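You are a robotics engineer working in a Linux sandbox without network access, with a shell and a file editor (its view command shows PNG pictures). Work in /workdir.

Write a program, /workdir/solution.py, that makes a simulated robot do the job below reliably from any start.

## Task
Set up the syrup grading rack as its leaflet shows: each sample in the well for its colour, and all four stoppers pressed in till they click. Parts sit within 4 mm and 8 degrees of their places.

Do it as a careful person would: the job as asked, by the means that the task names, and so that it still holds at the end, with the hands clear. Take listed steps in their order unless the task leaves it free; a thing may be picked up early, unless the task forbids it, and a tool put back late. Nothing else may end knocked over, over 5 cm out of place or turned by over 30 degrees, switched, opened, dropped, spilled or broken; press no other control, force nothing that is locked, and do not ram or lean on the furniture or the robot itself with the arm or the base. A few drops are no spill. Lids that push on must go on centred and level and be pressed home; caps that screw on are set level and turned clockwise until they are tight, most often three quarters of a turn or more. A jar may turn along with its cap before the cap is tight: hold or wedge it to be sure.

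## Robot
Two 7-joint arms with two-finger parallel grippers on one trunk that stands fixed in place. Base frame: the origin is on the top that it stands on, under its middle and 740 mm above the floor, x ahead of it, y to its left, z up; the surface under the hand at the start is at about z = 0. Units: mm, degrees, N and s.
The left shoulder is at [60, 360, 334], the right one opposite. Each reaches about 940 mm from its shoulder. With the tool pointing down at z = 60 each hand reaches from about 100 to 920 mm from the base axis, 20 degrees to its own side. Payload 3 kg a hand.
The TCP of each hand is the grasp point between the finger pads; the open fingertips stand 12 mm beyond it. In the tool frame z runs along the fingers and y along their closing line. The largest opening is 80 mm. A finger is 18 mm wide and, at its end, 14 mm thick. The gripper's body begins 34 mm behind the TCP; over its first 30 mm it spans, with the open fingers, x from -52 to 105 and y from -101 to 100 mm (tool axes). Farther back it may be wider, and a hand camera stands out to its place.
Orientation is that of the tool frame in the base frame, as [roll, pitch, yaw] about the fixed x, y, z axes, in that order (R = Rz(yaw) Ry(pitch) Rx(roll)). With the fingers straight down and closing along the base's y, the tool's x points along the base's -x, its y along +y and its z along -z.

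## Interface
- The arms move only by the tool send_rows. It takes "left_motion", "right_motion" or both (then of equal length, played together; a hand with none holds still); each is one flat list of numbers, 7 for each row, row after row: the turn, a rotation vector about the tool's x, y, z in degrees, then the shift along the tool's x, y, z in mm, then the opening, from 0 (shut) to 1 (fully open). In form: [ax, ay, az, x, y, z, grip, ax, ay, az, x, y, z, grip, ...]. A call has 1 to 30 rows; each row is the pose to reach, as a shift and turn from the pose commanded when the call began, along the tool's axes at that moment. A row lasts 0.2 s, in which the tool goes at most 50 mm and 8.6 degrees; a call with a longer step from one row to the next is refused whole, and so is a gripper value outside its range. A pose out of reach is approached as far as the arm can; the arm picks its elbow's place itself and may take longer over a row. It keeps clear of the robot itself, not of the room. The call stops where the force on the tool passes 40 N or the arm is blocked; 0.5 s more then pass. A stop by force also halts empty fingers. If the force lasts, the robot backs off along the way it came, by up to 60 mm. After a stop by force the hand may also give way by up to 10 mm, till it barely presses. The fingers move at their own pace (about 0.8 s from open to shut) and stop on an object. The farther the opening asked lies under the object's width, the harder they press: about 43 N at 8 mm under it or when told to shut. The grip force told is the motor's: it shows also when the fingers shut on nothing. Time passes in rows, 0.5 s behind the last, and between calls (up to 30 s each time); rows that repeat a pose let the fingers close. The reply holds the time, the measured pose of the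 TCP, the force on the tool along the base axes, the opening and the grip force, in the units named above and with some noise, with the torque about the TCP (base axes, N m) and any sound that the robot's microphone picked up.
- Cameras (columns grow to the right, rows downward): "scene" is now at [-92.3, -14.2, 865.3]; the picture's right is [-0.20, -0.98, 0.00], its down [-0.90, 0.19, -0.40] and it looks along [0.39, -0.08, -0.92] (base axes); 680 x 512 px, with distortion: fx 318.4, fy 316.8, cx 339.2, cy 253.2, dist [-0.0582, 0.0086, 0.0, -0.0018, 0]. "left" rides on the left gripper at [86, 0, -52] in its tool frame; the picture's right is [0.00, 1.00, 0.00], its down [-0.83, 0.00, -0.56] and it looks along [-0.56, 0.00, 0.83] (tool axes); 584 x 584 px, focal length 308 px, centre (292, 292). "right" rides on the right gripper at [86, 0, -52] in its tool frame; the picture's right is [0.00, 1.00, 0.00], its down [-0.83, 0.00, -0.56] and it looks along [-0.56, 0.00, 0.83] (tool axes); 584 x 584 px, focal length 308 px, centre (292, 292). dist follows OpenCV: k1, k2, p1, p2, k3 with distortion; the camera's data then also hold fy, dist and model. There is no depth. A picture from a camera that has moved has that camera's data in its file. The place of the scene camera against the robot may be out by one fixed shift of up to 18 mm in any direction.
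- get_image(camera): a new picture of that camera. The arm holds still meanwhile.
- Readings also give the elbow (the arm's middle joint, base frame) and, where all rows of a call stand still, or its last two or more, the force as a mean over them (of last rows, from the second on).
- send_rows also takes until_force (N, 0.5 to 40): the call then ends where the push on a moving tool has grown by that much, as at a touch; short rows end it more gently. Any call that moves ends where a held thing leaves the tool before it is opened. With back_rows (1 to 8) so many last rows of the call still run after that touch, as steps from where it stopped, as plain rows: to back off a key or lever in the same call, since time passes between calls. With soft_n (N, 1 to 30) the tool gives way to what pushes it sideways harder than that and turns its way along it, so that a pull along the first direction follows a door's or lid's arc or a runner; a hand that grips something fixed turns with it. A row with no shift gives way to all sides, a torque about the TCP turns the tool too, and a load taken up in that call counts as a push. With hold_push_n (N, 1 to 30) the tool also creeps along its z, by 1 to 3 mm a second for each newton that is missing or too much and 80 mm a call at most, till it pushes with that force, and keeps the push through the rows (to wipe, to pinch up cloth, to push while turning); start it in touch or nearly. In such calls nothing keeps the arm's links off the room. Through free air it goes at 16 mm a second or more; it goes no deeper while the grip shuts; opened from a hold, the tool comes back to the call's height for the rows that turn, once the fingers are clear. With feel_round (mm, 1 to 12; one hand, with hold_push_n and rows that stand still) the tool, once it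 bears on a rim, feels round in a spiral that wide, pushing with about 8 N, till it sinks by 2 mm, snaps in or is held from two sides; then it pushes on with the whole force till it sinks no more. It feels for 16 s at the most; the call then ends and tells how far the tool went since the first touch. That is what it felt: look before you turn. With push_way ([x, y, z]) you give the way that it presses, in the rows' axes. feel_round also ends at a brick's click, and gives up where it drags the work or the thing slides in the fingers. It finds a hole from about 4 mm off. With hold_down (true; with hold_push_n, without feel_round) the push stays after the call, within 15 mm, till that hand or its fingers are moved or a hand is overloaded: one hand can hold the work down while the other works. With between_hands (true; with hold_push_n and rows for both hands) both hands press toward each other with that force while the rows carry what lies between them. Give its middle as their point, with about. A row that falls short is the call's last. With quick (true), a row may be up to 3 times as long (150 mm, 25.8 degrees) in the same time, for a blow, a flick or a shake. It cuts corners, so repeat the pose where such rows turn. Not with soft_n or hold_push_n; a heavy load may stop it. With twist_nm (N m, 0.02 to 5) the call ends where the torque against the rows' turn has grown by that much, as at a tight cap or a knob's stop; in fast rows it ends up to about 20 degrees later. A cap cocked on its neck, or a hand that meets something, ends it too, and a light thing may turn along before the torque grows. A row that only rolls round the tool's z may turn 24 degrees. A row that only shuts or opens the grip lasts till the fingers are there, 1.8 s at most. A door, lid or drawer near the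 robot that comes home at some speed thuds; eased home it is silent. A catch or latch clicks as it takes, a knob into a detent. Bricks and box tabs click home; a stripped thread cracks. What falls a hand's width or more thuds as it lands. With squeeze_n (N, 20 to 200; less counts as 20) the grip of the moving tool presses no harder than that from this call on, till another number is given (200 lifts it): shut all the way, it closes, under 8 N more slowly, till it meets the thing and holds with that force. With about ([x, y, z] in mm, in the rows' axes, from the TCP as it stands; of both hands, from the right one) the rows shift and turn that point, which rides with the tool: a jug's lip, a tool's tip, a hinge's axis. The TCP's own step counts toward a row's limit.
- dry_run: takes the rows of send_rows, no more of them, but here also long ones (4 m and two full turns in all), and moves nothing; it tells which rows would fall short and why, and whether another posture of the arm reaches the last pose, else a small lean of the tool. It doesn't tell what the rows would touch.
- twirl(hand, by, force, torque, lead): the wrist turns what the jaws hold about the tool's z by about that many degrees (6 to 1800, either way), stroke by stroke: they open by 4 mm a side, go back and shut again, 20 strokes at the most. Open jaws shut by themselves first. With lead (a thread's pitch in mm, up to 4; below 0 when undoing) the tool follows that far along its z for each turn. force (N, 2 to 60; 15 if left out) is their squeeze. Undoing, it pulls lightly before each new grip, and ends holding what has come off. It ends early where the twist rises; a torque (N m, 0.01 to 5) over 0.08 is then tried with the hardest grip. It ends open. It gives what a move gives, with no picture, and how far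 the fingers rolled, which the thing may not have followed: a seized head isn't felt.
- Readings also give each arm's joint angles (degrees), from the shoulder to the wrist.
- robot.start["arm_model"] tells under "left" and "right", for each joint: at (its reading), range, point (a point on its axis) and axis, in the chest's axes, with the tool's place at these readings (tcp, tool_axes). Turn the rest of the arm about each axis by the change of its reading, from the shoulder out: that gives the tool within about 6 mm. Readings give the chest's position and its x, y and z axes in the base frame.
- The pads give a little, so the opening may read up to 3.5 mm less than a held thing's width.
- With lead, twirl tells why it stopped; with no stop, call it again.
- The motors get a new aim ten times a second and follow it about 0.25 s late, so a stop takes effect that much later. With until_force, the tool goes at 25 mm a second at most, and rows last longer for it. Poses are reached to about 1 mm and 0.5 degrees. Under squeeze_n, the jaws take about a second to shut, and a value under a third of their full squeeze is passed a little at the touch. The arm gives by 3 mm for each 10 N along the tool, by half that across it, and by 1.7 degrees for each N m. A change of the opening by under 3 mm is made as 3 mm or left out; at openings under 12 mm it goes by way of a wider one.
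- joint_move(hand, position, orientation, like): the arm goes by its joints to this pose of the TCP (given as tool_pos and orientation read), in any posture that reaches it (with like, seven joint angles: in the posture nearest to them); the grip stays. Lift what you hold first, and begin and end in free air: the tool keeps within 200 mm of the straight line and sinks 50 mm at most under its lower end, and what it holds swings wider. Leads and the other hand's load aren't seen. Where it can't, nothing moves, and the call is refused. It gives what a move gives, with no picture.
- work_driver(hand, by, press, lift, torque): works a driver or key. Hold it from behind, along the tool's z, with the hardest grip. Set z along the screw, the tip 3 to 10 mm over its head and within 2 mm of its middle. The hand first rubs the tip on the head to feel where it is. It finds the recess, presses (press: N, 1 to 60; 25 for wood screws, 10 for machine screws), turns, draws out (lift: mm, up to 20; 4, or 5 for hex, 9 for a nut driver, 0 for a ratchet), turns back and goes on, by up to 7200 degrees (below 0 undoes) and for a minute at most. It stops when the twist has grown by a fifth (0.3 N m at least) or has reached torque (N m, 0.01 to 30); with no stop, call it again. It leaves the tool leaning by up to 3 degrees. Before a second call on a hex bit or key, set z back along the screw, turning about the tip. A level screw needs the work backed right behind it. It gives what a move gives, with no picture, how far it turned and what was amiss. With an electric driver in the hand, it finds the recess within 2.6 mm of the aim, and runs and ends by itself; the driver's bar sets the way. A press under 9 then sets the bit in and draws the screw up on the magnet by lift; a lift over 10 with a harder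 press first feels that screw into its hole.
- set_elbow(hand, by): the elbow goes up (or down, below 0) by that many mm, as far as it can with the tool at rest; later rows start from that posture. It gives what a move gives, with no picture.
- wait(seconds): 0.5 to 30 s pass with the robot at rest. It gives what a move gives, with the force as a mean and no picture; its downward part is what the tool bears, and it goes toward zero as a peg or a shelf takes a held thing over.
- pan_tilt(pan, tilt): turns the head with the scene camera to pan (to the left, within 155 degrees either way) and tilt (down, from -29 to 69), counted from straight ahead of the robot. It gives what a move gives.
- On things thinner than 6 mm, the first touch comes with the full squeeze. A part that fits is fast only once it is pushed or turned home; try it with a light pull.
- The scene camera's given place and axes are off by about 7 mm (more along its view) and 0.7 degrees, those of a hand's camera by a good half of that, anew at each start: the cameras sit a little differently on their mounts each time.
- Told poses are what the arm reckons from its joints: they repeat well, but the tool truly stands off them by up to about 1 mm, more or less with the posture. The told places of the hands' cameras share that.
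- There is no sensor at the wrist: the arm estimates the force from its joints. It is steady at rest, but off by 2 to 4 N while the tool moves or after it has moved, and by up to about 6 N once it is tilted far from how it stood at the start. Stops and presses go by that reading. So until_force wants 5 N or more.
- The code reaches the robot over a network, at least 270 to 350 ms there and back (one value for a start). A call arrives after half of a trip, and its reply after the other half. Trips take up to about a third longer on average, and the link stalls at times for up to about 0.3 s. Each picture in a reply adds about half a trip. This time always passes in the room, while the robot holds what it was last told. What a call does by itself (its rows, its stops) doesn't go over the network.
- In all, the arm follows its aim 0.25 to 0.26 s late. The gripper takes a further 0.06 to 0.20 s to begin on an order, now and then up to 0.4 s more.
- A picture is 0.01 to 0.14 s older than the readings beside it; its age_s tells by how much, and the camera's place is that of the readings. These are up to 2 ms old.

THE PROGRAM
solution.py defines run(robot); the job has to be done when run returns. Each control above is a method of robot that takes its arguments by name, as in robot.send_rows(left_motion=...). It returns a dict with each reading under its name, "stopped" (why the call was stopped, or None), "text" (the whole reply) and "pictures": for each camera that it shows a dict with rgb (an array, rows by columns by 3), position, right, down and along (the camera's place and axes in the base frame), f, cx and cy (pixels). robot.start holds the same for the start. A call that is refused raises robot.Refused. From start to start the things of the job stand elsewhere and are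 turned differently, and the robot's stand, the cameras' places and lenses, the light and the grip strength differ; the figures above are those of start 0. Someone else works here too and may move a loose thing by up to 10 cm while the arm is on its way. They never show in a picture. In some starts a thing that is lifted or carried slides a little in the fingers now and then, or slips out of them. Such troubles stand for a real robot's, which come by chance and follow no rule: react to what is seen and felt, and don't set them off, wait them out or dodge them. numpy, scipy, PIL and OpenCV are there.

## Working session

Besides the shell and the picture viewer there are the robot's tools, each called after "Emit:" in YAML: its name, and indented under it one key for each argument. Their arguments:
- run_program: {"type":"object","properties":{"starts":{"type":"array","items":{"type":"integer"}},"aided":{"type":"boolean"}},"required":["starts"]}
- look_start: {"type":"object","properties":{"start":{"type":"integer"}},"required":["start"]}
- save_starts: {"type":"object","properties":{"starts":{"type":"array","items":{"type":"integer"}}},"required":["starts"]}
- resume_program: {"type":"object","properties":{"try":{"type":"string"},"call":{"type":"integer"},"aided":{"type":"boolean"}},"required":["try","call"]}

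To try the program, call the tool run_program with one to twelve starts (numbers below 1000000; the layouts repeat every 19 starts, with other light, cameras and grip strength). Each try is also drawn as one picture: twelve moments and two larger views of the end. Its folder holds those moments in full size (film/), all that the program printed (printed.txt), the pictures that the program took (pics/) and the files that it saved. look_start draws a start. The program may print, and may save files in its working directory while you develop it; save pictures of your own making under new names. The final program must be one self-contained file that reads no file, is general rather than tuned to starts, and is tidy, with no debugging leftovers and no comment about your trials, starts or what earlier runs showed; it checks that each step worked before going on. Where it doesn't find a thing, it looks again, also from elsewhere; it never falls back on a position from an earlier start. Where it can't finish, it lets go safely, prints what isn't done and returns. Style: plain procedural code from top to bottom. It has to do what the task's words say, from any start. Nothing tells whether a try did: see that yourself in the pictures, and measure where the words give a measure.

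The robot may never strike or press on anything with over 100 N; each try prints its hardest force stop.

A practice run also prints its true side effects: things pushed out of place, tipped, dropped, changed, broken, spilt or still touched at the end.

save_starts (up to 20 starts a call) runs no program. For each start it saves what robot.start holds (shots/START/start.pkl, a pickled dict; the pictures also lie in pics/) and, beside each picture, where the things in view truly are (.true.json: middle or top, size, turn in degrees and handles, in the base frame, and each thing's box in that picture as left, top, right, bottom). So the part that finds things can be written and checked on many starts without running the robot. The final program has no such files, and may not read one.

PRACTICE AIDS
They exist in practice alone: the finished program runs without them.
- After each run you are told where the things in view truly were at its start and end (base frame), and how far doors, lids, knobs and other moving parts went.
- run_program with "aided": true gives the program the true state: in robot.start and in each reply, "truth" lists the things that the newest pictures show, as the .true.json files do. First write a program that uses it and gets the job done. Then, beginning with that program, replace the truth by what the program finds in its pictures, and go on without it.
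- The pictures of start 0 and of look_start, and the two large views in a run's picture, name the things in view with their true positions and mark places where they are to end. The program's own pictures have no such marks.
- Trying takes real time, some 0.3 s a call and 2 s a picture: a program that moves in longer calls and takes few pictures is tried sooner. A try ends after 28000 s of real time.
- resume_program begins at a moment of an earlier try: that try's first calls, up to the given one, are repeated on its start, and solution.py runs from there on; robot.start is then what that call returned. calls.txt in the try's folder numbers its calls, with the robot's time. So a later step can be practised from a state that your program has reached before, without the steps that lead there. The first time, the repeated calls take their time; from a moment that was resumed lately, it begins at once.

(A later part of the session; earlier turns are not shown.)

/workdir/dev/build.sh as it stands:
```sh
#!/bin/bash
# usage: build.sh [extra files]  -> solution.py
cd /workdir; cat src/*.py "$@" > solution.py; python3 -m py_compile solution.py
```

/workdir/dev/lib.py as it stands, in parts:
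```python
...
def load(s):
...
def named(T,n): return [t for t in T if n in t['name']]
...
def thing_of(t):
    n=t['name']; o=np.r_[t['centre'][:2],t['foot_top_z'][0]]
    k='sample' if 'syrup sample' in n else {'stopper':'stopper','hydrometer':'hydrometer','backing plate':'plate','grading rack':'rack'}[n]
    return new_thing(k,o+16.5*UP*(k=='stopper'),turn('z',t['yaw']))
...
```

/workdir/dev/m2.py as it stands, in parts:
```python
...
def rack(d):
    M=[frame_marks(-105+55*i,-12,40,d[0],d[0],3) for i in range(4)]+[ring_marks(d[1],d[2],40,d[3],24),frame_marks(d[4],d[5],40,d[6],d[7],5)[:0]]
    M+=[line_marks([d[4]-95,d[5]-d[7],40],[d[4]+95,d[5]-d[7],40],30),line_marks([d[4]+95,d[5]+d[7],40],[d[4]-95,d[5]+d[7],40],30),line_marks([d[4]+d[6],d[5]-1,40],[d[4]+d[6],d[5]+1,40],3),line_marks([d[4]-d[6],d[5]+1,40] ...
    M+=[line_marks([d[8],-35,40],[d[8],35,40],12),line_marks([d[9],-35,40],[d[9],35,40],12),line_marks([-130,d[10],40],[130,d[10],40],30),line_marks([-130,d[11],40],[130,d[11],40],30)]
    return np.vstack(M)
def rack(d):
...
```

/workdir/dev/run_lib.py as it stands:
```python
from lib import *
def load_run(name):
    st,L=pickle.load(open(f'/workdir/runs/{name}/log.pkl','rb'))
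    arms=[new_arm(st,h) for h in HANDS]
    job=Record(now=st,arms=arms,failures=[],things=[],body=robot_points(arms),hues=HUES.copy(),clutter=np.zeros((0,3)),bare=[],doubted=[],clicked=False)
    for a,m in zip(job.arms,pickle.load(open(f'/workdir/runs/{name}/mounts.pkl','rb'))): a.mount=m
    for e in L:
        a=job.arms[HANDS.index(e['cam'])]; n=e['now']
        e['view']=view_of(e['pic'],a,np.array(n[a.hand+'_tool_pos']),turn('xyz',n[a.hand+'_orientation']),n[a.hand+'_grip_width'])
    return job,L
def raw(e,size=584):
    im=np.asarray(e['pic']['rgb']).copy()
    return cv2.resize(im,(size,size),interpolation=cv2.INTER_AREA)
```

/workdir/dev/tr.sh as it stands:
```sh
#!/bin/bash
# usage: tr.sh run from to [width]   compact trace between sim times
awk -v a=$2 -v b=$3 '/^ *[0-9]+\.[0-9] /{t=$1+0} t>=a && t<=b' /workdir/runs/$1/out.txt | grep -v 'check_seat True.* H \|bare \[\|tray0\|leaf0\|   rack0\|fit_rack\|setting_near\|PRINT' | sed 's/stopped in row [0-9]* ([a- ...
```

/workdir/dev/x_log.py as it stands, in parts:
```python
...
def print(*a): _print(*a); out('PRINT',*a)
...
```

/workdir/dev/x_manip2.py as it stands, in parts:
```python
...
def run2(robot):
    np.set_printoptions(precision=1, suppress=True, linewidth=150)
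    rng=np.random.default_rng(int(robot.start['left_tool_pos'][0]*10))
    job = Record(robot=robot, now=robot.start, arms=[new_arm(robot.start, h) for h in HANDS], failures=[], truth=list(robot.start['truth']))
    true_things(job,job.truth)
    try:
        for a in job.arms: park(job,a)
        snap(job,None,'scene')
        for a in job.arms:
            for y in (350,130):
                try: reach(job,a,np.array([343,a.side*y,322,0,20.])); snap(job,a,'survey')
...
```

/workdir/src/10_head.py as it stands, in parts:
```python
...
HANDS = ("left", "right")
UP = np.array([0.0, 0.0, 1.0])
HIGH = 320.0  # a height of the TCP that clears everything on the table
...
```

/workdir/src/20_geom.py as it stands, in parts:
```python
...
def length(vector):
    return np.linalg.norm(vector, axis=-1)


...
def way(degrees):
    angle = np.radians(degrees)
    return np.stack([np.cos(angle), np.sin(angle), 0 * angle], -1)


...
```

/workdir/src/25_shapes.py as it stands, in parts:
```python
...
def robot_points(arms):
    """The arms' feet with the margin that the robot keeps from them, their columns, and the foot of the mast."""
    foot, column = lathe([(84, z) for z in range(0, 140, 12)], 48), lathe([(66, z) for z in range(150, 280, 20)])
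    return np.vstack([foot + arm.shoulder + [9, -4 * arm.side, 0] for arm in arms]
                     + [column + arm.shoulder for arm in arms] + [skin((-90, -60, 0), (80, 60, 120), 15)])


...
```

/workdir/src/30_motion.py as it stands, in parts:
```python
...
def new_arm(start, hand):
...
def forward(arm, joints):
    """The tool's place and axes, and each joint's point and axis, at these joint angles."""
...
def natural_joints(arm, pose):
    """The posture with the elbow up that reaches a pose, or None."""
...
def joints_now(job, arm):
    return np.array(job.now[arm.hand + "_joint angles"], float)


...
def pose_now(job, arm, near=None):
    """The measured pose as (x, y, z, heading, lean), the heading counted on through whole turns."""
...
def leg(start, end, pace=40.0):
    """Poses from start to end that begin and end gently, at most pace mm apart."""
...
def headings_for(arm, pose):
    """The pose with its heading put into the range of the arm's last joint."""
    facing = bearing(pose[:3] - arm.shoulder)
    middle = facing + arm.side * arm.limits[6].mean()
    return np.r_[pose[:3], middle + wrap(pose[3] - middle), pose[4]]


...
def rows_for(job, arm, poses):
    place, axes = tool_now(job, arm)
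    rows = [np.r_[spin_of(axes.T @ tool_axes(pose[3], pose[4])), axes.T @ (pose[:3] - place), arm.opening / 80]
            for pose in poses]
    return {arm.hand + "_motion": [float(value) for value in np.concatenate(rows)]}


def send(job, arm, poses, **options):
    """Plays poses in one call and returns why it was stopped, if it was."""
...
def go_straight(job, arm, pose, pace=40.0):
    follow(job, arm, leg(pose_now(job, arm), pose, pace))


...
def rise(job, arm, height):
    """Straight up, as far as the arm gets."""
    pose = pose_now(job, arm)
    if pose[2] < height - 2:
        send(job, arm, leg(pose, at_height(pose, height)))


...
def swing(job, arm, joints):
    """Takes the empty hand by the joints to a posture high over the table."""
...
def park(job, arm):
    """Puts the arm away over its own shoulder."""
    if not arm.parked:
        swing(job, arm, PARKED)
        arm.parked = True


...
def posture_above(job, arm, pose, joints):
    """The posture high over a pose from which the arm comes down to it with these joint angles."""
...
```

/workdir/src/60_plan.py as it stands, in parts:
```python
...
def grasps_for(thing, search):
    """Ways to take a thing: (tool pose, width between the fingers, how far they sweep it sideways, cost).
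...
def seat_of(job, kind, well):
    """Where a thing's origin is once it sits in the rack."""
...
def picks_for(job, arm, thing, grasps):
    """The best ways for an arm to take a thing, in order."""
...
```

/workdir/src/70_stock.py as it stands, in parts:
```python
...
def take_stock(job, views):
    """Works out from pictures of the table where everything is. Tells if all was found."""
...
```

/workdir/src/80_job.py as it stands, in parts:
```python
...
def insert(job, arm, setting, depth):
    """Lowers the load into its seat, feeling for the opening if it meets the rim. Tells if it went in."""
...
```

```bash
cd /workdir && grep -n 'plan_for stop\|relocate stop\|SETBACK\|DRY\|take \|look_at_load stop' runs/017_start45/out.txt | sed 's/  */ /g' | cut -c1-200 | awk 'NR>4' | head -14; grep -A9 'take_stock' runs/017_start45/out.txt | tail -n 10 | cut -c1-120; echo; dev/tr.sh 017_start38 0 2000 | grep -B9 'SETBACK' | cut -c1-200; echo;  dev/tr.sh 017_start43 0 2000 | grep -B4 'SETBACK' | cut -c1-200
```

```text
86: 250.6 plan_for stop0 [ 333.3 -411.8 21.7] t0 s0.80 err[ 0.3 0.2 -1.3] t0 stoppe left coarse in_rack c35 g[ 331.3 -410.6 30.8 -30. -20. ] o41.0 a0 s[ 201.6 -106.2 104.5 -45.1 -20. ]
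89: 269.6 relocate stop0 [ 332. -411.9 23.2] t0 s0.80 err[-1. 0.1 0.2] t0 stoppe
91: 278.8 take [ 329.6 -410.7 66.9 -35. -17.9] F[-0.4, -1.6, -0.8] M[-0.09, 0.02, 0.17] w21.6 
93: 283.6 look_at_load stop0 [ 202.5 -107.7 129.5] t0 s0.80 err[-0.5 0.3 -0.5] t1 stoppe
100: 295.3 plan_for stop1 [ 299.1 -466.5 21.6] t0 s0.75 err[ 0.1 0.5 -1.4] t0 stoppe left coarse in_rack c57 g[ 296.8 -464.2 34.2 -45. -28. ] o41.0 a0 s[ 255.5 -120.9 108.1 -45. -28. ]
101: 306.0 DRY 28 left hand would fall short: row 4, 5, 6 (row 4: the arm would meet the robot's body; short by 30.0 mm and 0.0 degrees; another posture of the arm reaches the last pose)
102: 306.0 plan_for stop1 [ 299.1 -466.5 21.6] t0 s0.75 err[ 0.1 0.5 -1.4] t0 stoppe left coarse in_rack c61 g[ 296.4 -463.8 34.4 -225. 33. ] o41.0 a0 s[ 254.1 -122.3 108.3 -195. 33. ]
103: 315.5 DRY 28 left hand would fall short: row 4, 5, 6 (row 4: the arm would meet the robot's body; short by 30.0 mm and 0.0 degrees; another posture of the arm reaches the last pose)
104: 315.5 plan_for stop1 [ 299.1 -466.5 21.6] t0 s0.75 err[ 0.1 0.5 -1.4] t0 stoppe left fine in_rack c71 g[ 296.7 -463.7 33.9 -230. 24. ] o41.0 a0 s[ 255.2 -120.7 107.8 -225. 24. ]
105: 348.4 DRY 28 left hand would fall short: row 4, 5, 6 (row 4: the arm would meet the robot's body; short by 20.0 mm and 0.0 degrees; another posture of the arm reaches the last pose)
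106: 348.4 plan_for stop1 [ 299.1 -466.5 21.6] t0 s0.75 err[ 0.1 0.5 -1.4] t0 stoppe left fine in_rack c80 g[ 295.2 -461.9 34.4 -230. 42. ] o41.0 a0 s[ 252. -121.7 108.3 -195. 42. ]
107: 381.8 SETBACK in prepare the left arm can't swing to [ 295. -462. 320.]: it found no way there; nothing moved
133: 411.7 plan_for stop1 [ 299.2 -466.4 22.2] t0 s0.73 err[ 0.2 0.6 -0.8] t0 stoppe left fine in_rack c78 g[ 295.3 -461.8 35. -230. 42. ] o41.0 a0 s[ 252. -121.2 108.3 -195. 42. ]
134: 449.3 SETBACK in prepare the left arm can't swing to [ 295. -462. 320.]: it found no way there; nothing moved
          bare [array([417.,  90.,   0.]), array([192., 201.,   0.]), array([330., 120.,   0.])] clutter 1031
--
1493.8 take_stock True
          rack0 [ 309.1 -124.7    0.1] t0 s0.00 err[0.1 0.2 0.1] t0 gradin
          leaf0 [ 498.  -213.7    0. ] t0 s0.56 err[1.9 1.2 0. ] t0 syrup 
          stop0 [ 245.1 -513.9   20.8] t0 s0.72 err[ 0.1  0.1 -2.2] t0 stoppe
          stop0 [ 163.3 -479.5   15.4] t0 s0.69 err[ 0.3  0.5 -1.6] t0 stoppe
          tray0 [ 335.7 -470.5    0. ] t0 s0.00 err[ 0.7 -1.5  0. ] t0 stoppe
          bare [array([423.,  90.,   0.]), array([315., 117.,   0.]), array([186., 201.,   0.])] clutter 1031
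1493.8 PRINT not done: the stopper of the amber sample, the stopper of the dark sample

 326.7 take [231.7 -210.5 58.6 -25 0.2] F[1.7, -1.0, -1.9] M[0.21, 0.21, -0.07] w21.8 
#36  330.7 look_at_load stop1 [339.7 -28.8 130.4] t0 s0.72 err[0.7 -0.8 0.4] t0 stoppe
 336.1 lower [340 -27.9 103.7 -24.5 -0.4] F[1.2, -0.8, 0.9] M[0.16, 0.15, -0.12] w21.8 : F
 339.7 lower [340.2 -28.1 101.2 -24.4 -0.6] F[1.2, -0.4, 1.5] M[0.2, 0.11, -0.15] w21.8 heard: snap : F
#37  342.3 plan_for stop2 [199.7 -293.3 17.1] t0 s0.78 err[0.7 -1.3 0.1] t0 stoppe left coarse in_rack c23 g[199.7 -293.3 23.6 -150 0 ] o41.0 a0 s[345.2 -82.3 102 -144.7 0 ]
 351.5 DRY 25 left hand would fall short: row 4, 5, 6, 7, 8 (row 4: the arm would meet the robot's body; short by 84.0 mm and 0.0 degrees; another posture of the arm reaches the last pose)
 351.5 plan_for stop2 [199.7 -293.3 17.1] t0 s0.78 err[0.7 -1.3 0.1] t0 stoppe left coarse in_rack c27 g[201.2 -293.3 25.3 -180 -12 ] o41.0 a0 s[346.6 -82.1 103.7 -174.7 -12 ]
#38 #39  364.2 relocate stop2 [199.8 -291.4 16.5] t0 s0.78 err[0.8 0.6 -0.5] t0 stoppe
 364.2 prepare left fine in_rack c26 g[201.2 -291.6 24.4 -185 -9 ] o41.0 a0 s[346.6 -82.1 103.3 -174.7 -9 ]
 372.5 SETBACK in take the fingers didn't get hold of the stopper

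 357.7 DRY 27 left hand would fall short: row 4, 5, 6, 7 (row 4: the arm would meet the robot's body; short by 65.0 mm and 0.0 degrees; another posture of the arm reaches the last pose)
 357.7 plan_for stop2 [172.8 -285.8 16 ] t0 s0.76 err[0.8 0.2 -1 ] t0 stoppe left coarse in_rack c43 g[176 -285.8 25.6 -180 -28 ] o41.0 a0 s[312.1 6.3 105.1 -210.9 -28 ]
#38 #39  369.1 relocate stop2 [170.7 -285.7 16.7] t0 s0.76 err[-1.3 0.3 -0.3] t0 stoppe
 369.1 prepare left fine in_rack c39 g[174.3 -286 26.1 -185 -24 ] o41.0 a0 s[312.4 6.1 104.8 -210.9 -24 ]
 376.8 SETBACK in take the fingers didn't get hold of the stopper
```

```bash
cd /workdir && ls runs/017_start38 && awk '$2+0>362 && $2+0<374' runs/017_start38/calls.txt | cut -c1-300 | head; head -3 runs/017_start38/calls.txt; grep -n ' 30[0-9]\.[0-9]' runs/017_start45/calls.txt | cut -c1-200
```

```text
calls.txt
film
film.png
log.pkl
mounts.pkl
out.txt
pics
printed.txt
solution.py
186 364.2 s send_rows
187 364.6 s get_image
188 366.0 s dry_run
189 367.4 s send_rows
190 369.6 s send_rows
191 371.1 s send_rows
192 372.5 s send_rows
1 3.0 s joint_move
2 7.2 s send_rows
3 7.5 s get_image
149:149 301.0 s send_rows
150:150 304.6 s joint_move
151:151 306.0 s send_rows
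152:152 306.3 s dry_run
```

```bash
cd /workdir && cat >> dev/run_lib.py <<'EOF'
def stocked(name,idx=range(8)):
    """job after the first stock-taking, with the samples put into the rack"""
    job,L=load_run(name)
    views=[L[i]['view'] for i in idx]
    job.rack=thing_of([t for e in L[:8] for t in named(e['truth'],'grading rack')][0]); job.things=[job.rack]
    take_stock(job,views)
    for t in job.things:
        if t.kind=='sample': t.origin,t.axes=seat_of(job,'sample',t.well),job.rack.axes; t.home=t.in_rack=t.pressed=True
    return job,L
def show_plan(p): return None if p is None else f"{p.arm.hand} {p.search} {p.settings_for.__name__[9:]} c{p.cost:.0f} g{p.grasp} o{p.opening} a{p.aside} s{p.setting} j{p.joints.round()}"
def cached(name):
    f=f'/tmp/job_{name}.pkl'
    if not os.path.exists(f):
        job,L=stocked(name); job.now=None; pickle.dump(job,open(f,'wb'))
    return pickle.load(open(f,'rb'))
def stopper_near(job,p): return min((t for t in job.things if t.kind=='stopper'),key=lambda t:length(t.origin[:2]-np.array(p)))
EOF
cat > /tmp/a.py <<'EOF'
import sys; sys.path.insert(0,'/workdir/dev')
from run_lib import *
job=cached('017_start45')
job.things=[t for t in job.things if t is not stopper_near(job,(333,-412))]
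for p in ((299,-467),(245,-514),(163,-480)):
  th=stopper_near(job,p); th.well=1
  for arm in job.arms:
    P=picks_for(job,arm,th,grasps_for(th,'coarse'))
    print(p,arm.hand,len(P))
    for k in P[:4]: print('   ',round(k.cost),k.grasp,k.joints.round())
print(job.arms[0].limits.T)
EOF
python3 /tmp/a.py
```

```text
(299, -467) left 4
    40 [ 296.8 -464.2   34.2  -45.   -28. ] [ 80.  77. -10.  46. -10.  34.  42.]
    41 [ 296.4 -463.8   34.4 -225.    33. ] [  83.   75.  -14.   52.  -13.   27. -133.]
    44 [ 296.4 -463.8   31.4 -225.    33. ] [  83.   76.  -14.   52.  -13.   27. -133.]
    49 [ 296.8 -464.2   31.2  -45.   -28. ] [ 80.  78. -10.  45. -10.  34.  42.]
(299, -467) right 12
    34 [ 296.3 -468.1   34.2   30.   -28. ] [ -54.   10.   25.  167.  117.   22. -175.]
    38 [ 296.3 -468.1   31.2   30.   -28. ] [ -55.   11.   26.  166.  118.   22. -177.]
    39 [ 295.9 -467.3   31.2   15.   -28. ] [ -61.   11.   31.  166.  137.   21. -183.]
    39 [ 295.9 -467.3   34.2   15.   -28. ] [ -60.   10.   31.  166.  136.   21. -181.]
(245, -514) left 0
(245, -514) right 60
    21 [ 244.9 -512.1   29.3   75.    12. ] [ -15.   14.  -32.  164. -120.    3.   -1.]
    24 [ 243.1 -513.9   32.3   15.   -12. ] [ -66.   14.   32.  162.  132.    2. -182.]
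    24 [ 244.5 -516.8   30.7   90.   -28. ] [ -53.   10.    7.  166.   37.   31. -172.]
    25 [ 243.  -513.5   29.3    0.   -12. ] [ -43.   13.   10.  162.  139.    7. -171.]
(163, -480) left 0
(163, -480) right 10
    29 [ 165.7 -483.5   25.5  -60.    44. ] [-53.  14.   0. 165.   7.  44.   0.]
    31 [ 162.  -484.    25.5 -105.    44. ] [-69.  13.   2. 169.  39.  42.  -2.]
    34 [ 164.5 -484.    25.5  -75.    44. ] [-59.  14.   1. 166.  17.  44.   0.]
    34 [ 165.7 -483.5   28.5  -60.    44. ] [-53.  14.   0. 166.   7.  45.   0.]
[[-164.  -99. -164.    6. -164.  -33. -209.]
 [ 164.   99.  164.  174.  164.  179.  119.]]
```

```bash
cd /workdir && cat > /tmp/a.py <<'EOF'
import sys; sys.path.insert(0,'/workdir/dev')
from run_lib import *
job=cached('017_start45'); arm=job.arms[0]
def rep(pose,tag):
    pose=np.array(pose,float); j=natural_joints(arm,pose)
    if j is None: print(tag,'none'); return
    h=forward(arm,j)[2]
    pts=np.vstack([np.linspace(h[1],h[3],12),np.linspace(h[3],h[4],12),np.linspace(h[4],h[5],3)])
    k=length(pts[:,:2]).argmin()
    print(tag,j.round(),'elbow',h[3],'h2',h[2],'h4',h[4],'near mast',round(length(pts[k,:2])),pts[k],'right col',round(length(pts[:,:2]-[60,-360]).min()))
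rep([331.3,-410.6,30.8,-30,-20],'ok  ')
rep([296.8,-464.2,64,-45,-28],'edge'); rep([296.4,-463.8,64,-225,33],'edge'); rep([296.7,-463.7,54,-230,24],'edge')
rep([160,-414,30,-30,57],'x')
rep([199.7,-293.3,107,-150,0],'edge2'); rep([201.2,-291.6,24.4,-185,-9],'ok2?'); rep([186.6,-266.8,24,-145,-6],'ok3');rep([174.3,-286,26,-185,-24],'ok4?')
rep([202.8,-186.5,18,-180,0],'other arm?')
job,L=load_run('017_start45')
for e in L[30:34]: print(e['cam'],e['now']['left_tool_pos'],e['now']['left_joint angles'],e['now']['left_elbow'])
EOF
python3 /tmp/a.py
cat > dev/x_probe.py <<'EOF'

def run(robot):
    np.set_printoptions(precision=1, suppress=True, linewidth=170)
    s = robot.start
    import pickle
    st,_=pickle.load(open('/workdir/runs/017_start38/log.pkl','rb'))
    arms = [new_arm(st, h) for h in HANDS]
    job = Record(robot=robot, now=s, arms=arms, clicked=False); arm=arms[0]; arm.opening=41; arm.heading=-185
    print(pose_now(job,arm), joints_now(job,arm))
    print(send(job, arm, leg(pose_now(job, arm), np.array([201.2,-291.6,24.4,-185,-9]), 4.0), until_force=10))
    print(pose_now(job,arm), job.now['text'][:900])
EOF
dev/build.sh dev/x_probe.py
```

```text
ok   [ 77.  69.  -8.  59. -10.  39.  52.] elbow [143.   46.6 372.2] h2 [125.   72.8 448.3] h4 [ 261.1 -289.6  206.9] near mast 150 [143.   46.6 372.2] right col 213
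edge [ 81.  72. -10.  51. -11.  34.  42.] elbow [127.5  41.1 352.4] h2 [109.5  63.1 429.8] h4 [ 229.1 -313.   216.1] near mast 134 [127.5  41.1 352.4] right col 176
edge [  83.   71.  -14.   56.  -13.   27. -133.] elbow [119.1  40.2 362.8] h2 [ 96.5  64.1 438.4] h4 [ 226.7 -303.   205. ] near mast 126 [119.1  40.2 362.8] right col 176
edge [  78.   75.   -7.   46.   -7.   38. -147.] elbow [135.5  42.4 336.5] h2 [121.9  61.2 415.7] h4 [ 235.6 -316.8  213. ] near mast 142 [135.5  42.4 336.5] right col 181
x none
edge2 [ 78.  37.  -0. 100.   0.  43. -72.] elbow [113.6 109.5 536.3] h2 [ 99.9 173.8 586. ] h4 [ 181.4 -207.2  314. ] near mast 134 [132.1  23.1 475.6] right col 195
ok2? [  72.   48.    4.   95.    8.   41. -116.] elbow [141.2  83.1 486.5] h2 [130.6 137.9 547.2] h4 [ 203.1 -212.1  234.8] near mast 155 [152.5  29.4 440.7] right col 206
ok3 [ 74.  42.   4. 106.   6.  29. -73.] elbow [128.9  95.3 512.1] h2 [117.8 155.3 567.5] h4 [ 176.8 -170.9  227.2] near mast 144 [142.   22.7 434.4] right col 222
ok4? [  67.   49.   10.   92.   19.   50. -125.] elbow [161.8  85.7 478.8] h2 [154.2 140.1 540.3] h4 [ 218.6 -217.5  235.6] near mast 175 [172.2  30.6 434.6] right col 213
other arm? [  75.   35.    0.  122.    0.   23. -105.] elbow [123. 119. 545.] h2 [106.  184.3 592.4] h4 [ 180.6 -101.3  225. ] near mast 149 [144.   38.9 428.6] right col 285
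left [367.2, -351.1, 146.0] [74.0, 45.8, -7.5, 83.2, -12.1, 36.2, 48.3] [148.9, 90.1, 496.0]
left [331.0, -410.2, 85.6] [77.0, 61.7, -7.2, 63.2, -12.0, 41.4, 52.6] [141.1, 52.9, 411.9]
left [200.5, -105.7, 138.3] [78.4, 7.6, -8.3, 147.7, -37.7, 10.5, 61.8] [96.0, 241.9, 635.8]
left [202.8, -106.7, 150.5] [80.0, 5.7, -9.6, 148.1, -34.2, 11.7, 57.9] [93.1, 252.0, 640.1]
```

Emit:
resume_program:
  try: "017_start38"
  call: 190
  aided: true

```text
start 38: the program ran to its end; ended at 371 s after 1 calls; force stops 0; side effects: none; picture: runs/018_start38/film.png
truly, at the start (base frame, mm): grading rack middle [356.0, -76.0, 20.0], turned -85.0 degrees; golden syrup sample middle [389.0, 161.0, 43.0], turned -129.0 degrees; amber syrup sample middle [117.0, 190.0, 37.0], turned -129.0 degrees; dark syrup sample middle [342.0, 262.0, 43.0], turned -13.0 degrees; very dark syrup sample middle [283.0, 163.0, 43.0], turned -95.0 degrees; hydrometer middle [349.0, -365.0, 72.0], turned -93.0 degrees; backing plate middle [414.0, -369.0, 51.0], turned -93.0 degrees; stopper middle [231.0, -210.0, 12.0], turned -139.0 degrees; stopper middle [199.0, -292.0, 12.0], turned 153.0 degrees; stopper middle [296.0, -416.0, 18.0], turned 41.0 degrees; syrup grading leaflet middle [590.0, -174.0, 133.0], turned -89.0 degrees; stopper tray middle [346.0, -365.0, 15.0], turned -93.0 degrees; sample tray middle [331.0, 187.0, 6.0], turned -86.0 degrees
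truly, at the end (base frame, mm): grading rack middle [356.0, -76.0, 20.0], turned -85.0 degrees; golden syrup sample middle [335.0, 27.0, 53.0], turned -85.0 degrees; amber syrup sample middle [339.0, -28.0, 53.0], turned -175.0 degrees; dark syrup sample middle [345.0, -82.0, 53.0], turned 5.0 degrees; backing plate middle [414.0, -369.0, 51.0], turned -93.0 degrees; stopper middle [339.0, -28.0, 91.0], turned -139.0 degrees; stopper middle [174.0, -360.0, 12.0], turned 87.0 degrees; stopper middle [335.0, 27.0, 91.0], turned 28.0 degrees; stopper tray middle [346.0, -365.0, 15.0], turned -93.0 degrees; syrup grading leaflet middle [590.0, -174.0, 133.0], turned -89.0 degrees
[ 201.3 -291.4   25.  -184.7   -8.9] [ 47.5  54.2  32.8  94.  -26.5  43.9 -95.3]
None
[ 201.4 -291.4   25.1 -185.2   -8.9] time: 370.8
left_tool_pos: [201.4, -291.4, 25.1]
left_orientation: [179.9, 8.9, -5.2]
left_ft_force: [1.0, -0.1, 0.5]
left_moment: [0.09, 0.12, -0.01]
left_grip_width: 40.6
left_grip_force: 0.2
left_joint angles: [47.4, 54.2, 32.9, 93.9, -26.6, 44.0, -95.7]
left_elbow: [228.0, 110.9, 463.2]
right_tool_pos: [242.0, -293.7, 970.2]
right_orientation: [-129.3, 37.8, -96.8]
right_ft_force: [-0.9, 1.1, 1.1]
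right_moment: [0.26, -0.04, 0.1]
right_grip_width: 60.0
right_grip_force: 0.1
right_joint angles: [20.1, -42.0, 0.1, 72.0, -0.3, 90.1, -44.7]
right_elbow: [-80.9, -412.0, 624.0]
left joints allow a turn about the tool's z of: [10.0, -70.0]
chest position: [-0.1, 0.0, 334.0]
chest axes: [[1.0, 0.0, 0.0], [0.0, 1.0, 0.0], [0.0, 0.0, 1.0]]
head pan, tilt: [-15.5, 65.7]
```

```bash
cd /workdir && cat > dev/x_probe.py <<'EOF'

def run(robot):
    s = robot.start
    print(s['text'][:330])
    r=robot.get_image(camera='left'); print([t for t in r['truth'] if t['name']=='stopper'])
    print(robot.wait(seconds=1)['left_grip_width'])
EOF
dev/build.sh dev/x_probe.py; grep -A4 'SETBACK in take' runs/017_start38/out.txt | cut -c1-100 | head -3;  grep -A45 'SETBACK in take' runs/017_start38/out.txt | grep ' stop[0-9]' | grep -v ' H ' | cut -c1-150
```

```text
 372.5   SETBACK in take the fingers didn't get hold of the stopper
 372.5 PRINT the stopper of the dark sample: the fingers didn't get hold of the stopper
 383.6   look 40
          stop0 [ 174.2 -361.5   16.9] t0 s0.74 err[ 0.2 -1.5 -0.1] t0 stoppe
          stop0 [ 203.6 -216.2   14. ] t99 s0.60 err[ 1.2 -2.3 -0.2] t120 stoppe
 408.3   plan_for stop2 [ 174.2 -361.5   16.9] t0 s0.74 err[ 0.2 -1.5 -0.1] t0 stoppe left fine in_rack c80 g[ 180.8 -359.1   29.4   20.    51. ] o41.
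 432.9   plan_for stop2 [ 174.2 -361.5   16.9] t0 s0.74 err[ 0.2 -1.5 -0.1] t0 stoppe right fine in_rack c91 g[ 181.1 -364.    29.2  -20.    54. ] o41
 457.8   relocate stop2 [ 174.1 -360.4   18.8] t0 s0.74 err[ 0.1 -0.4  1.8] t0 stoppe
 457.8   plan_for stop2 [ 174.1 -360.4   18.8] t0 s0.74 err[ 0.1 -0.4  1.8] t0 stoppe right fine in_rack c85 g[ 180.7 -357.4   31.    25.    54. ] o41
 473.6   plan_for stop2 [ 174.1 -360.4   18.8] t0 s0.74 err[ 0.1 -0.4  1.8] t0 stoppe left fine in_rack c101 g[ 179.7 -355.8   31.    40.    54. ] o32
 491.4   plan_for stop2 [ 174.1 -360.4   18.8] t0 s0.74 err[ 0.1 -0.4  1.8] t0 stoppe right fine in_rack c119 g[ 179.9 -355.6   27.8   40.    57. ] o3
 510.3   plan_for stop2 [ 174.1 -360.4   18.8] t0 s0.74 err[ 0.1 -0.4  1.8] t0 stoppe right fine in_rack c120 g[ 179.9 -365.3   30.8  -40.    57. ] o4
 531.9   plan_for stop2 [ 174.1 -360.4   18.8] t0 s0.74 err[ 0.1 -0.4  1.8] t0 stoppe left fine in_rack c143 g[ 180.7 -357.4   31.    25.    54. ] o41
 559.8   plan_for stop2 [ 174.1 -360.4   18.8] t0 s0.74 err[ 0.1 -0.4  1.8] t0 stoppe left sweep on_table c102 g[ 184.4 -381.5   28.4 -165.   -30. ] o
 588.6   plan_for stop2 [ 174.1 -360.4   18.8] t0 s0.74 err[ 0.1 -0.4  1.8] t0 stoppe left fine in_rack c169 g[ 179.9 -355.6   27.8   40.    57. ] o32
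```

Emit:
resume_program:
  try: "017_start38"
  call: 191
  aided: true

```text
start 38: the program ran to its end; ended at 374 s after 2 calls; force stops 0; side effects: none; picture: runs/019_start38/film.png
truly, at the start (base frame, mm): grading rack middle [356.0, -76.0, 20.0], turned -85.0 degrees; golden syrup sample middle [389.0, 161.0, 43.0], turned -129.0 degrees; amber syrup sample middle [117.0, 190.0, 37.0], turned -129.0 degrees; dark syrup sample middle [342.0, 262.0, 43.0], turned -13.0 degrees; very dark syrup sample middle [283.0, 163.0, 43.0], turned -95.0 degrees; hydrometer middle [349.0, -365.0, 72.0], turned -93.0 degrees; backing plate middle [414.0, -369.0, 51.0], turned -93.0 degrees; stopper middle [231.0, -210.0, 12.0], turned -139.0 degrees; stopper middle [199.0, -292.0, 12.0], turned 153.0 degrees; stopper middle [296.0, -416.0, 18.0], turned 41.0 degrees; syrup grading leaflet middle [590.0, -174.0, 133.0], turned -89.0 degrees; stopper tray middle [346.0, -365.0, 15.0], turned -93.0 degrees; sample tray middle [331.0, 187.0, 6.0], turned -86.0 degrees
truly, at the end (base frame, mm): grading rack middle [356.0, -76.0, 20.0], turned -85.0 degrees; golden syrup sample middle [335.0, 27.0, 53.0], turned -85.0 degrees; amber syrup sample middle [339.0, -28.0, 53.0], turned -175.0 degrees; dark syrup sample middle [345.0, -82.0, 53.0], turned 5.0 degrees; backing plate middle [414.0, -369.0, 51.0], turned -93.0 degrees; stopper middle [339.0, -28.0, 91.0], turned -139.0 degrees; stopper middle [202.0, -209.0, 15.0], turned -169.0 degrees; stopper middle [174.0, -360.0, 12.0], turned 87.0 degrees; stopper middle [335.0, 27.0, 91.0], turned 28.0 degrees; stopper tray middle [346.0, -365.0, 15.0], turned -93.0 degrees; syrup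 grading leaflet middle [590.0, -174.0, 133.0], turned -89.0 degrees
time: 371.1
left_tool_pos: [201.3, -291.4, 25.0]
left_orientation: [179.9, 8.9, -5.2]
left_ft_force: [1.0, -0.3, 0.4]
left_mean force: [1.1, -0.32, 0.39]
left_moment: [0.2, 0.04, 0.0]
left_grip_width: 0.0
left_grip_force: 19.1
left_joint angles: [47.4, 54.2, 32.9, 93.9, -26.6, 44.0, -95.7]
left_elbow: [228.1, 111.1, 462.9]
right
[{'name': 'stopper', 'centre': [339.0, -28.0, 91.0], 'size': [23.0, 23.0, 23.0], 'yaw': -139.0, 'tilt': 0, 'foot_top_z': [79.0, 102.0]}, {'name': 'stopper', 'centre': [202.0, -209.0, 15.0], 'size': [23.0, 23.0, 23.0], 'yaw': -169.0, 'tilt': 120, 'foot_top_z': [-4.0, 34.0]}, {'name': 'stopper', 'centre': [174.0, -360.0, 12.0], 'size': [23.0, 23.0, 23.0], 'yaw': 87.0, 'tilt': 0, 'foot_top_z': [0.0, 23.0]}, {'name': 'stopper', 'centre': [335.0, 27.0, 91.0], 'size': [23.0, 23.0, 23.0], 'yaw': 28.0, 'tilt': 0, 'foot_top_z': [79.0, 102.0]}]
0.0
```

```bash
cd /workdir && cat > dev/x_probe.py <<'EOF'

def run(robot):
    np.set_printoptions(precision=1, suppress=True, linewidth=170)
    s = robot.start
    import pickle
    st,_=pickle.load(open('/workdir/runs/017_start38/log.pkl','rb'))
    arms = [new_arm(st, h) for h in HANDS]
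    job = Record(robot=robot, now=robot.wait(seconds=0.5), arms=arms, clicked=False); arm=arms[0]; arm.opening=41; arm.heading=-185
    def show():
        r=robot.get_image(camera='left'); print(pose_now(job,arm),[(t['centre'],t['tilt']) for t in r['truth'] if t['name']=='stopper' and t['centre'][1]<-100])
    show()
    for z in (65,55,45,38,31,24.4):
        send(job, arm, leg(pose_now(job, arm), np.array([201.2,-291.6,z,-185,-9]), 4.0), until_force=10); show()
EOF
dev/build.sh dev/x_probe.py;  grep -A45 'SETBACK in take' runs/017_start43/out.txt | grep ' stop[0-9]' | grep -v ' H ' | cut -c1-100 | head -3
```

```text
          stop0 [ 172.5 -285.8   15.7] t0 s0.78 err[ 0.5  0.2 -1.3] t0 stoppe
          stop0 [ 199.1 -238.2   12.1] t61 s0.65 err[ 0.9  0.9 -0.3] t59 stoppe
 413.8   plan_for stop2 [ 172.5 -285.8   15.7] t0 s0.78 err[ 0.5  0.2 -1.3] t0 stoppe left coarse in
```

Emit:
resume_program:
  try: "017_start38"
  call: 187
  aided: true

```text
start 38: the program ran to its end; ended at 380 s after 14 calls; force stops 0; side effects: none; picture: runs/020_start38/film.png
truly, at the start (base frame, mm): grading rack middle [356.0, -76.0, 20.0], turned -85.0 degrees; golden syrup sample middle [389.0, 161.0, 43.0], turned -129.0 degrees; amber syrup sample middle [117.0, 190.0, 37.0], turned -129.0 degrees; dark syrup sample middle [342.0, 262.0, 43.0], turned -13.0 degrees; very dark syrup sample middle [283.0, 163.0, 43.0], turned -95.0 degrees; hydrometer middle [349.0, -365.0, 72.0], turned -93.0 degrees; backing plate middle [414.0, -369.0, 51.0], turned -93.0 degrees; stopper middle [231.0, -210.0, 12.0], turned -139.0 degrees; stopper middle [199.0, -292.0, 12.0], turned 153.0 degrees; stopper middle [296.0, -416.0, 18.0], turned 41.0 degrees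; syrup grading leaflet middle [590.0, -174.0, 133.0], turned -89.0 degrees; stopper tray middle [346.0, -365.0, 15.0], turned -93.0 degrees; sample tray middle [331.0, 187.0, 6.0], turned -86.0 degrees
truly, at the end (base frame, mm): grading rack middle [356.0, -76.0, 20.0], turned -85.0 degrees; golden syrup sample middle [335.0, 27.0, 53.0], turned -85.0 degrees; amber syrup sample middle [339.0, -28.0, 53.0], turned -175.0 degrees; dark syrup sample middle [345.0, -82.0, 53.0], turned 5.0 degrees; backing plate middle [414.0, -369.0, 51.0], turned -93.0 degrees; stopper middle [339.0, -28.0, 91.0], turned -139.0 degrees; stopper middle [202.0, -224.0, 12.0], turned -157.0 degrees; stopper middle [174.0, -360.0, 12.0], turned 87.0 degrees; stopper middle [335.0, 27.0, 91.0], turned 28.0 degrees; stopper tray middle [346.0, -365.0, 15.0], turned -93.0 degrees; syrup grading leaflet middle [590.0, -174.0, 133.0], turned -89.0 degrees
[ 200.3 -292.7   80.2 -180.2  -11.9] [([199.0, -292.0, 12.0], 0), ([174.0, -360.0, 12.0], 0)]
[ 201.4 -291.6   65.1 -184.8   -9. ] [([202.0, -224.0, 12.0], 180), ([174.0, -360.0, 12.0], 0)]
[ 201.2 -291.8   55.5 -184.7   -9. ] [([202.0, -224.0, 12.0], 180), ([174.0, -360.0, 12.0], 0)]
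[ 201.  -291.    44.7 -185.2   -9. ] [([202.0, -224.0, 12.0], 180), ([174.0, -360.0, 12.0], 0)]
[ 201.  -292.1   37.6 -185.2   -9. ] [([202.0, -224.0, 12.0], 180), ([174.0, -360.0, 12.0], 0)]
[ 201.2 -291.8   30.7 -184.7   -9. ] [([202.0, -224.0, 12.0], 180), ([174.0, -360.0, 12.0], 0)]
[ 201.2 -291.4   24.1 -185.2   -8.9] [([202.0, -224.0, 12.0], 180), ([174.0, -360.0, 12.0], 0)]
```

```bash
cd /workdir && dev/tr.sh 017_start38 405 800 330 | grep 'plan_for\|DRY\|take\|prepare\|SETB' | sed 's/plan_for stop. \[[^]]*\] t[0-9]* s[0-9.]* err\[[^]]*\] t[0-9]* stoppe//; s/hand would fall short//; s/degrees;.*//' | head -32; dev/tr.sh 017_start43 340 440 330 | grep 'plan_for\|DRY\|take\|prepare\|SETB' | sed 's/plan_for stop. \[[^]]*\] t[0-9]* s[0-9.]* err\[[^]]*\] t[0-9]* stoppe//; s/hand would fall short//; s/degrees;.*//'; grep -n ' 3[67][0-9]\.[0-9]' runs/017_start43/calls.txt | tail -n 8
```

```text
#46 #47  408.3 take_stock True
 408.3  left fine in_rack c80 g[180.8 -359.1 29.4 20 51 ] o41.0 a0 s[352.2 -82.1 107.9 5.3 51 ]
 432.9 DRY 27 left : row 3, 4, 5, 6, 7, 8, 9 (row 3: the arm would meet the robot's body; short by 48.0 mm and 0.0 
 432.9  right fine in_rack c91 g[181.1 -364 29.2 -20 54 ] o41.0 a0 s[351.9 -85.8 107.7 -24.7 54 ]
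 457.8 DRY 6 right : row 3, 4, 5, 6 (row 3: the arm would meet the robot's body; short by 13.0 mm and 1.0 
 457.8  right fine in_rack c85 g[180.7 -357.4 31 25 54 ] o41.0 a0 s[351.9 -85.8 107.7 -24.7 54 ]
 473.6 DRY 27 right : row 3, 4, 5, 6, 7, 8, 9 (row 3: the arm would meet the robot's body; short by 50.0 mm and 0.0 
 473.6  left fine in_rack c101 g[179.7 -355.8 31 40 54 ] o32.0 a0 s[351.9 -85.8 107.7 -24.7 54 ]
 491.4 DRY 27 left : row 3, 4, 5, 6, 7, 8, 9 (row 3: the arm would meet the robot's body; short by 56.0 mm and 0.0 
 491.4  right fine in_rack c119 g[179.9 -355.6 27.8 40 57 ] o32.0 a0 s[349.6 -88.9 104.5 -54.7 57 ]
 510.3 DRY 30 right : row 3, 4, 5, 6, 7, 8, 9 (row 3: the arm would meet the robot's body; short by 58.0 mm and 0.0 
 510.3  right fine in_rack c120 g[179.9 -365.3 30.8 -40 57 ] o41.0 a0 s[349.6 -88.9 107.5 -54.7 57 ]
 531.9 DRY 27 right : row 3, 4, 5, 6, 7, 8, 9 (row 3: the arm would meet the robot's body; short by 56.0 mm and 0.0 
 531.9  left fine in_rack c143 g[180.7 -357.4 31 25 54 ] o41.0 a0 s[351.9 -85.8 107.7 -24.7 54 ]
 559.8 DRY 27 left : row 3, 4, 5, 6, 7, 8, 9 (row 3: the arm would meet the robot's body; short by 50.0 mm and 0.0 
 559.8  left sweep on_table c102 g[184.4 -381.5 28.4 -165 -30 ] o80.0 a23 s[187.7 -33 34 -240 -24 ]
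 588.6 DRY 30 left : row 3, 4, 5, 6, 7, 8, 9 (row 3: the arm would meet the robot's body; short by 50.0 mm and 0.0 
 588.6  left fine in_rack c169 g[179.9 -355.6 27.8 40 57 ] o32.0 a0 s[349.6 -88.9 104.5 -54.7 57 ]
 615.8 DRY 30 left : row 3, 4, 5, 6, 7, 8, 9 (row 3: the arm would meet the robot's body; short by 58.0 mm and 0.0 
 615.8  right fine in_rack c171 g[181 -362.9 31 -20 54 ] o41.0 a0 s[351.9 -85.8 107.7 -24.7 54 ]
 649.5 prepare right fine in_rack c171 g[181.1 -362.9 30.8 -20 54 ] o41.0 a0 s[351.9 -85.8 107.7 -24.7 54 ]
 658.4 take [181.1 -363 66.4 -20 54 ] F[-1.9, -1.7, -4.0] M[-0.05, -0.13, -0.15] w21.1 
#53  676.6  left coarse on_table c52 g[203.6 -216.2 17.6 -86 0 ] o41.0 a0 s[186.7 -28.7 23 -120 -24 ]
 694.8 prepare left fine on_table c59 g[202.8 -214.5 17.2 -92.3 6 ] o41.0 a0 s[186.9 -28.5 23.4 -120 -24 ]
 704.6 take [202.8 -214.7 52.1 -92.7 6.1] F[0.8, -1.1, -1.4] M[0.37, 0.06, 0.01] w21.8 
#56 #57 #58 #59 #60 #61 #62 #63  749.7 take_stock True
 749.7  right coarse on_table c55 g[189.2 -32.6 15 239.7 0 ] o41.0 a0 s[187.1 112.9 25.1 240 -24 ]
 770.1 prepare right fine on_table c51 g[190 -32.9 15.2 241.2 0 ] o41.0 a0 s[186.7 112.2 23.4 240 -24 ]
 778.8 take [190.1 -32.8 50.3 241.3 -0.1] F[-0.9, -1.0, -1.2] M[0.03, -0.31, 0.01] w21.6 
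#37  348.1  left coarse in_rack c31 g[174.8 -284.6 25 -150 -20 ] o41.0 a0 s[311.4 9.1 104.5 -150.9 -20 ]
 357.7 DRY 27 left : row 4, 5, 6, 7 (row 4: the arm would meet the robot's body; short by 65.0 mm and 0.0 
 357.7  left coarse in_rack c43 g[176 -285.8 25.6 -180 -28 ] o41.0 a0 s[312.1 6.3 105.1 -210.9 -28 ]
 369.1 prepare left fine in_rack c39 g[174.3 -286 26.1 -185 -24 ] o41.0 a0 s[312.4 6.1 104.8 -210.9 -24 ]
 376.8 SETBACK in take the fingers didn't get hold of the stopper
#40 #41 #42 #43 #44 #45 #46 #47  413.8 take_stock True
 413.8  left coarse in_rack c51 g[174.2 -283 28.2 -120 -28 ] o41.0 a0 s[310.4 10.9 108.1 -120.6 -28 ]
 435.5 DRY 6 left : row 5, 6 (row 5: the arm would meet the robot's body; short by 4.0 mm and 0.0 
 435.5  left coarse in_rack c61 g[175.6 -287.2 26.8 -15 44 ] o41.0 a0 s[313 5.6 105.3 -30.6 44 ]
186:186 369.1 s send_rows
187:187 369.4 s get_image
188:188 370.7 s dry_run
189:189 374.5 s send_rows
190:190 375.8 s send_rows
191:191 376.8 s send_rows
192:192 377.9 s send_rows
193:193 379.1 s send_rows
```

```bash
cd /workdir && cat > dev/x_probe.py <<'EOF'

def run(robot):
    import pickle,re
    st,_=pickle.load(open('/workdir/runs/017_start38/log.pkl','rb'))
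    arms = [new_arm(st, h) for h in HANDS]
    job = Record(robot=robot, now=robot.wait(seconds=0.5), arms=arms, clicked=False); arm=arms[0]; arm.opening=41; arm.heading=-185
    job.body=robot_points(arms); job.things=[]; job.clutter=np.zeros((0,3))
    rise(job,arm,HIGH); park(job,arm); arm=arms[1]; arm.opening=41
    rng=np.random.default_rng(1); D=[]
    for phi in (-45,0,45):
      for h0 in (0,75,-75,180):
        top=headings_for(arm,np.r_[arm.shoulder+330*way(phi)+200*UP,phi+h0,20 if h0!=180 else -20])
        j=natural_joints(arm,top); 
        if j is None: continue
        swing(job,arm,posture_above(job,arm,top,j)); go_straight(job,arm,top)
        n=0
        for k in range(300):
            h=top[3]+rng.uniform(-40,40); lean=rng.uniform(25,58) if h0!=180 else rng.uniform(-30,-20); z=rng.choice([22,30,30,45,60,80,110]); ph=phi+rng.uniform(-20,20)
            a=np.r_[arm.shoulder+300*way(ph)+z*UP,h,lean]; b=np.r_[arm.shoulder+70*way(ph)+z*UP,h,lean]
            path=list(np.linspace(top,a,4)[1:])+list(np.linspace(a,b,24)[1:])
            arm.opening=rng.choice([32,41,41,80])
            t=robot.dry_run(**rows_for(job,arm,path))['text']
            m=re.search(r'\(row (\d+): (.*?); short by ([\d.]+) mm',t)
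            if m: D.append((path[int(m[1])-1],ph,float(m[3]),m[2],arm.opening,int(m[1])))
            n+=1
            if n>=16: break
    pickle.dump((arms,D),open('probe.pkl','wb')); print(len(D))
EOF
dev/build.sh dev/x_probe.py
```

```text
(no output)
```

Emit:
resume_program:
  try: "017_start38"
  call: 187

```text
start 38: the program ran to its end; ended at 529 s after 230 calls; force stops 0; side effects: none; picture: runs/021_start38/film.png
truly, at the start (base frame, mm): grading rack middle [356.0, -76.0, 20.0], turned -85.0 degrees; golden syrup sample middle [389.0, 161.0, 43.0], turned -129.0 degrees; amber syrup sample middle [117.0, 190.0, 37.0], turned -129.0 degrees; dark syrup sample middle [342.0, 262.0, 43.0], turned -13.0 degrees; very dark syrup sample middle [283.0, 163.0, 43.0], turned -95.0 degrees; hydrometer middle [349.0, -365.0, 72.0], turned -93.0 degrees; backing plate middle [414.0, -369.0, 51.0], turned -93.0 degrees; stopper middle [231.0, -210.0, 12.0], turned -139.0 degrees; stopper middle [199.0, -292.0, 12.0], turned 153.0 degrees; stopper middle [296.0, -416.0, 18.0], turned 41.0 degrees; syrup grading leaflet middle [590.0, -174.0, 133.0], turned -89.0 degrees; stopper tray middle [346.0, -365.0, 15.0], turned -93.0 degrees; sample tray middle [331.0, 187.0, 6.0], turned -86.0 degrees
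truly, at the end (base frame, mm): grading rack middle [356.0, -76.0, 20.0], turned -85.0 degrees; golden syrup sample middle [335.0, 27.0, 53.0], turned -85.0 degrees; amber syrup sample middle [339.0, -28.0, 53.0], turned -175.0 degrees; dark syrup sample middle [345.0, -82.0, 53.0], turned 5.0 degrees; very dark syrup sample middle [349.0, -136.0, 53.0], turned -85.0 degrees; hydrometer middle [349.0, -365.0, 72.0], turned -93.0 degrees; backing plate middle [414.0, -369.0, 51.0], turned -93.0 degrees; stopper middle [339.0, -28.0, 91.0], turned -139.0 degrees; stopper middle [199.0, -292.0, 12.0], turned 153.0 degrees; stopper middle [174.0, -360.0, 12.0], turned 87.0 degrees; stopper middle [335.0, 27.0, 91.0], turned 28.0 degrees; stopper tray middle [346.0, -365.0, 15.0], turned -93.0 degrees; syrup grading leaflet middle [590.0, -174.0, 133.0], turned -89.0 degrees; sample tray middle [331.0, 187.0, 6.0], turned -86.0 degrees
192
```

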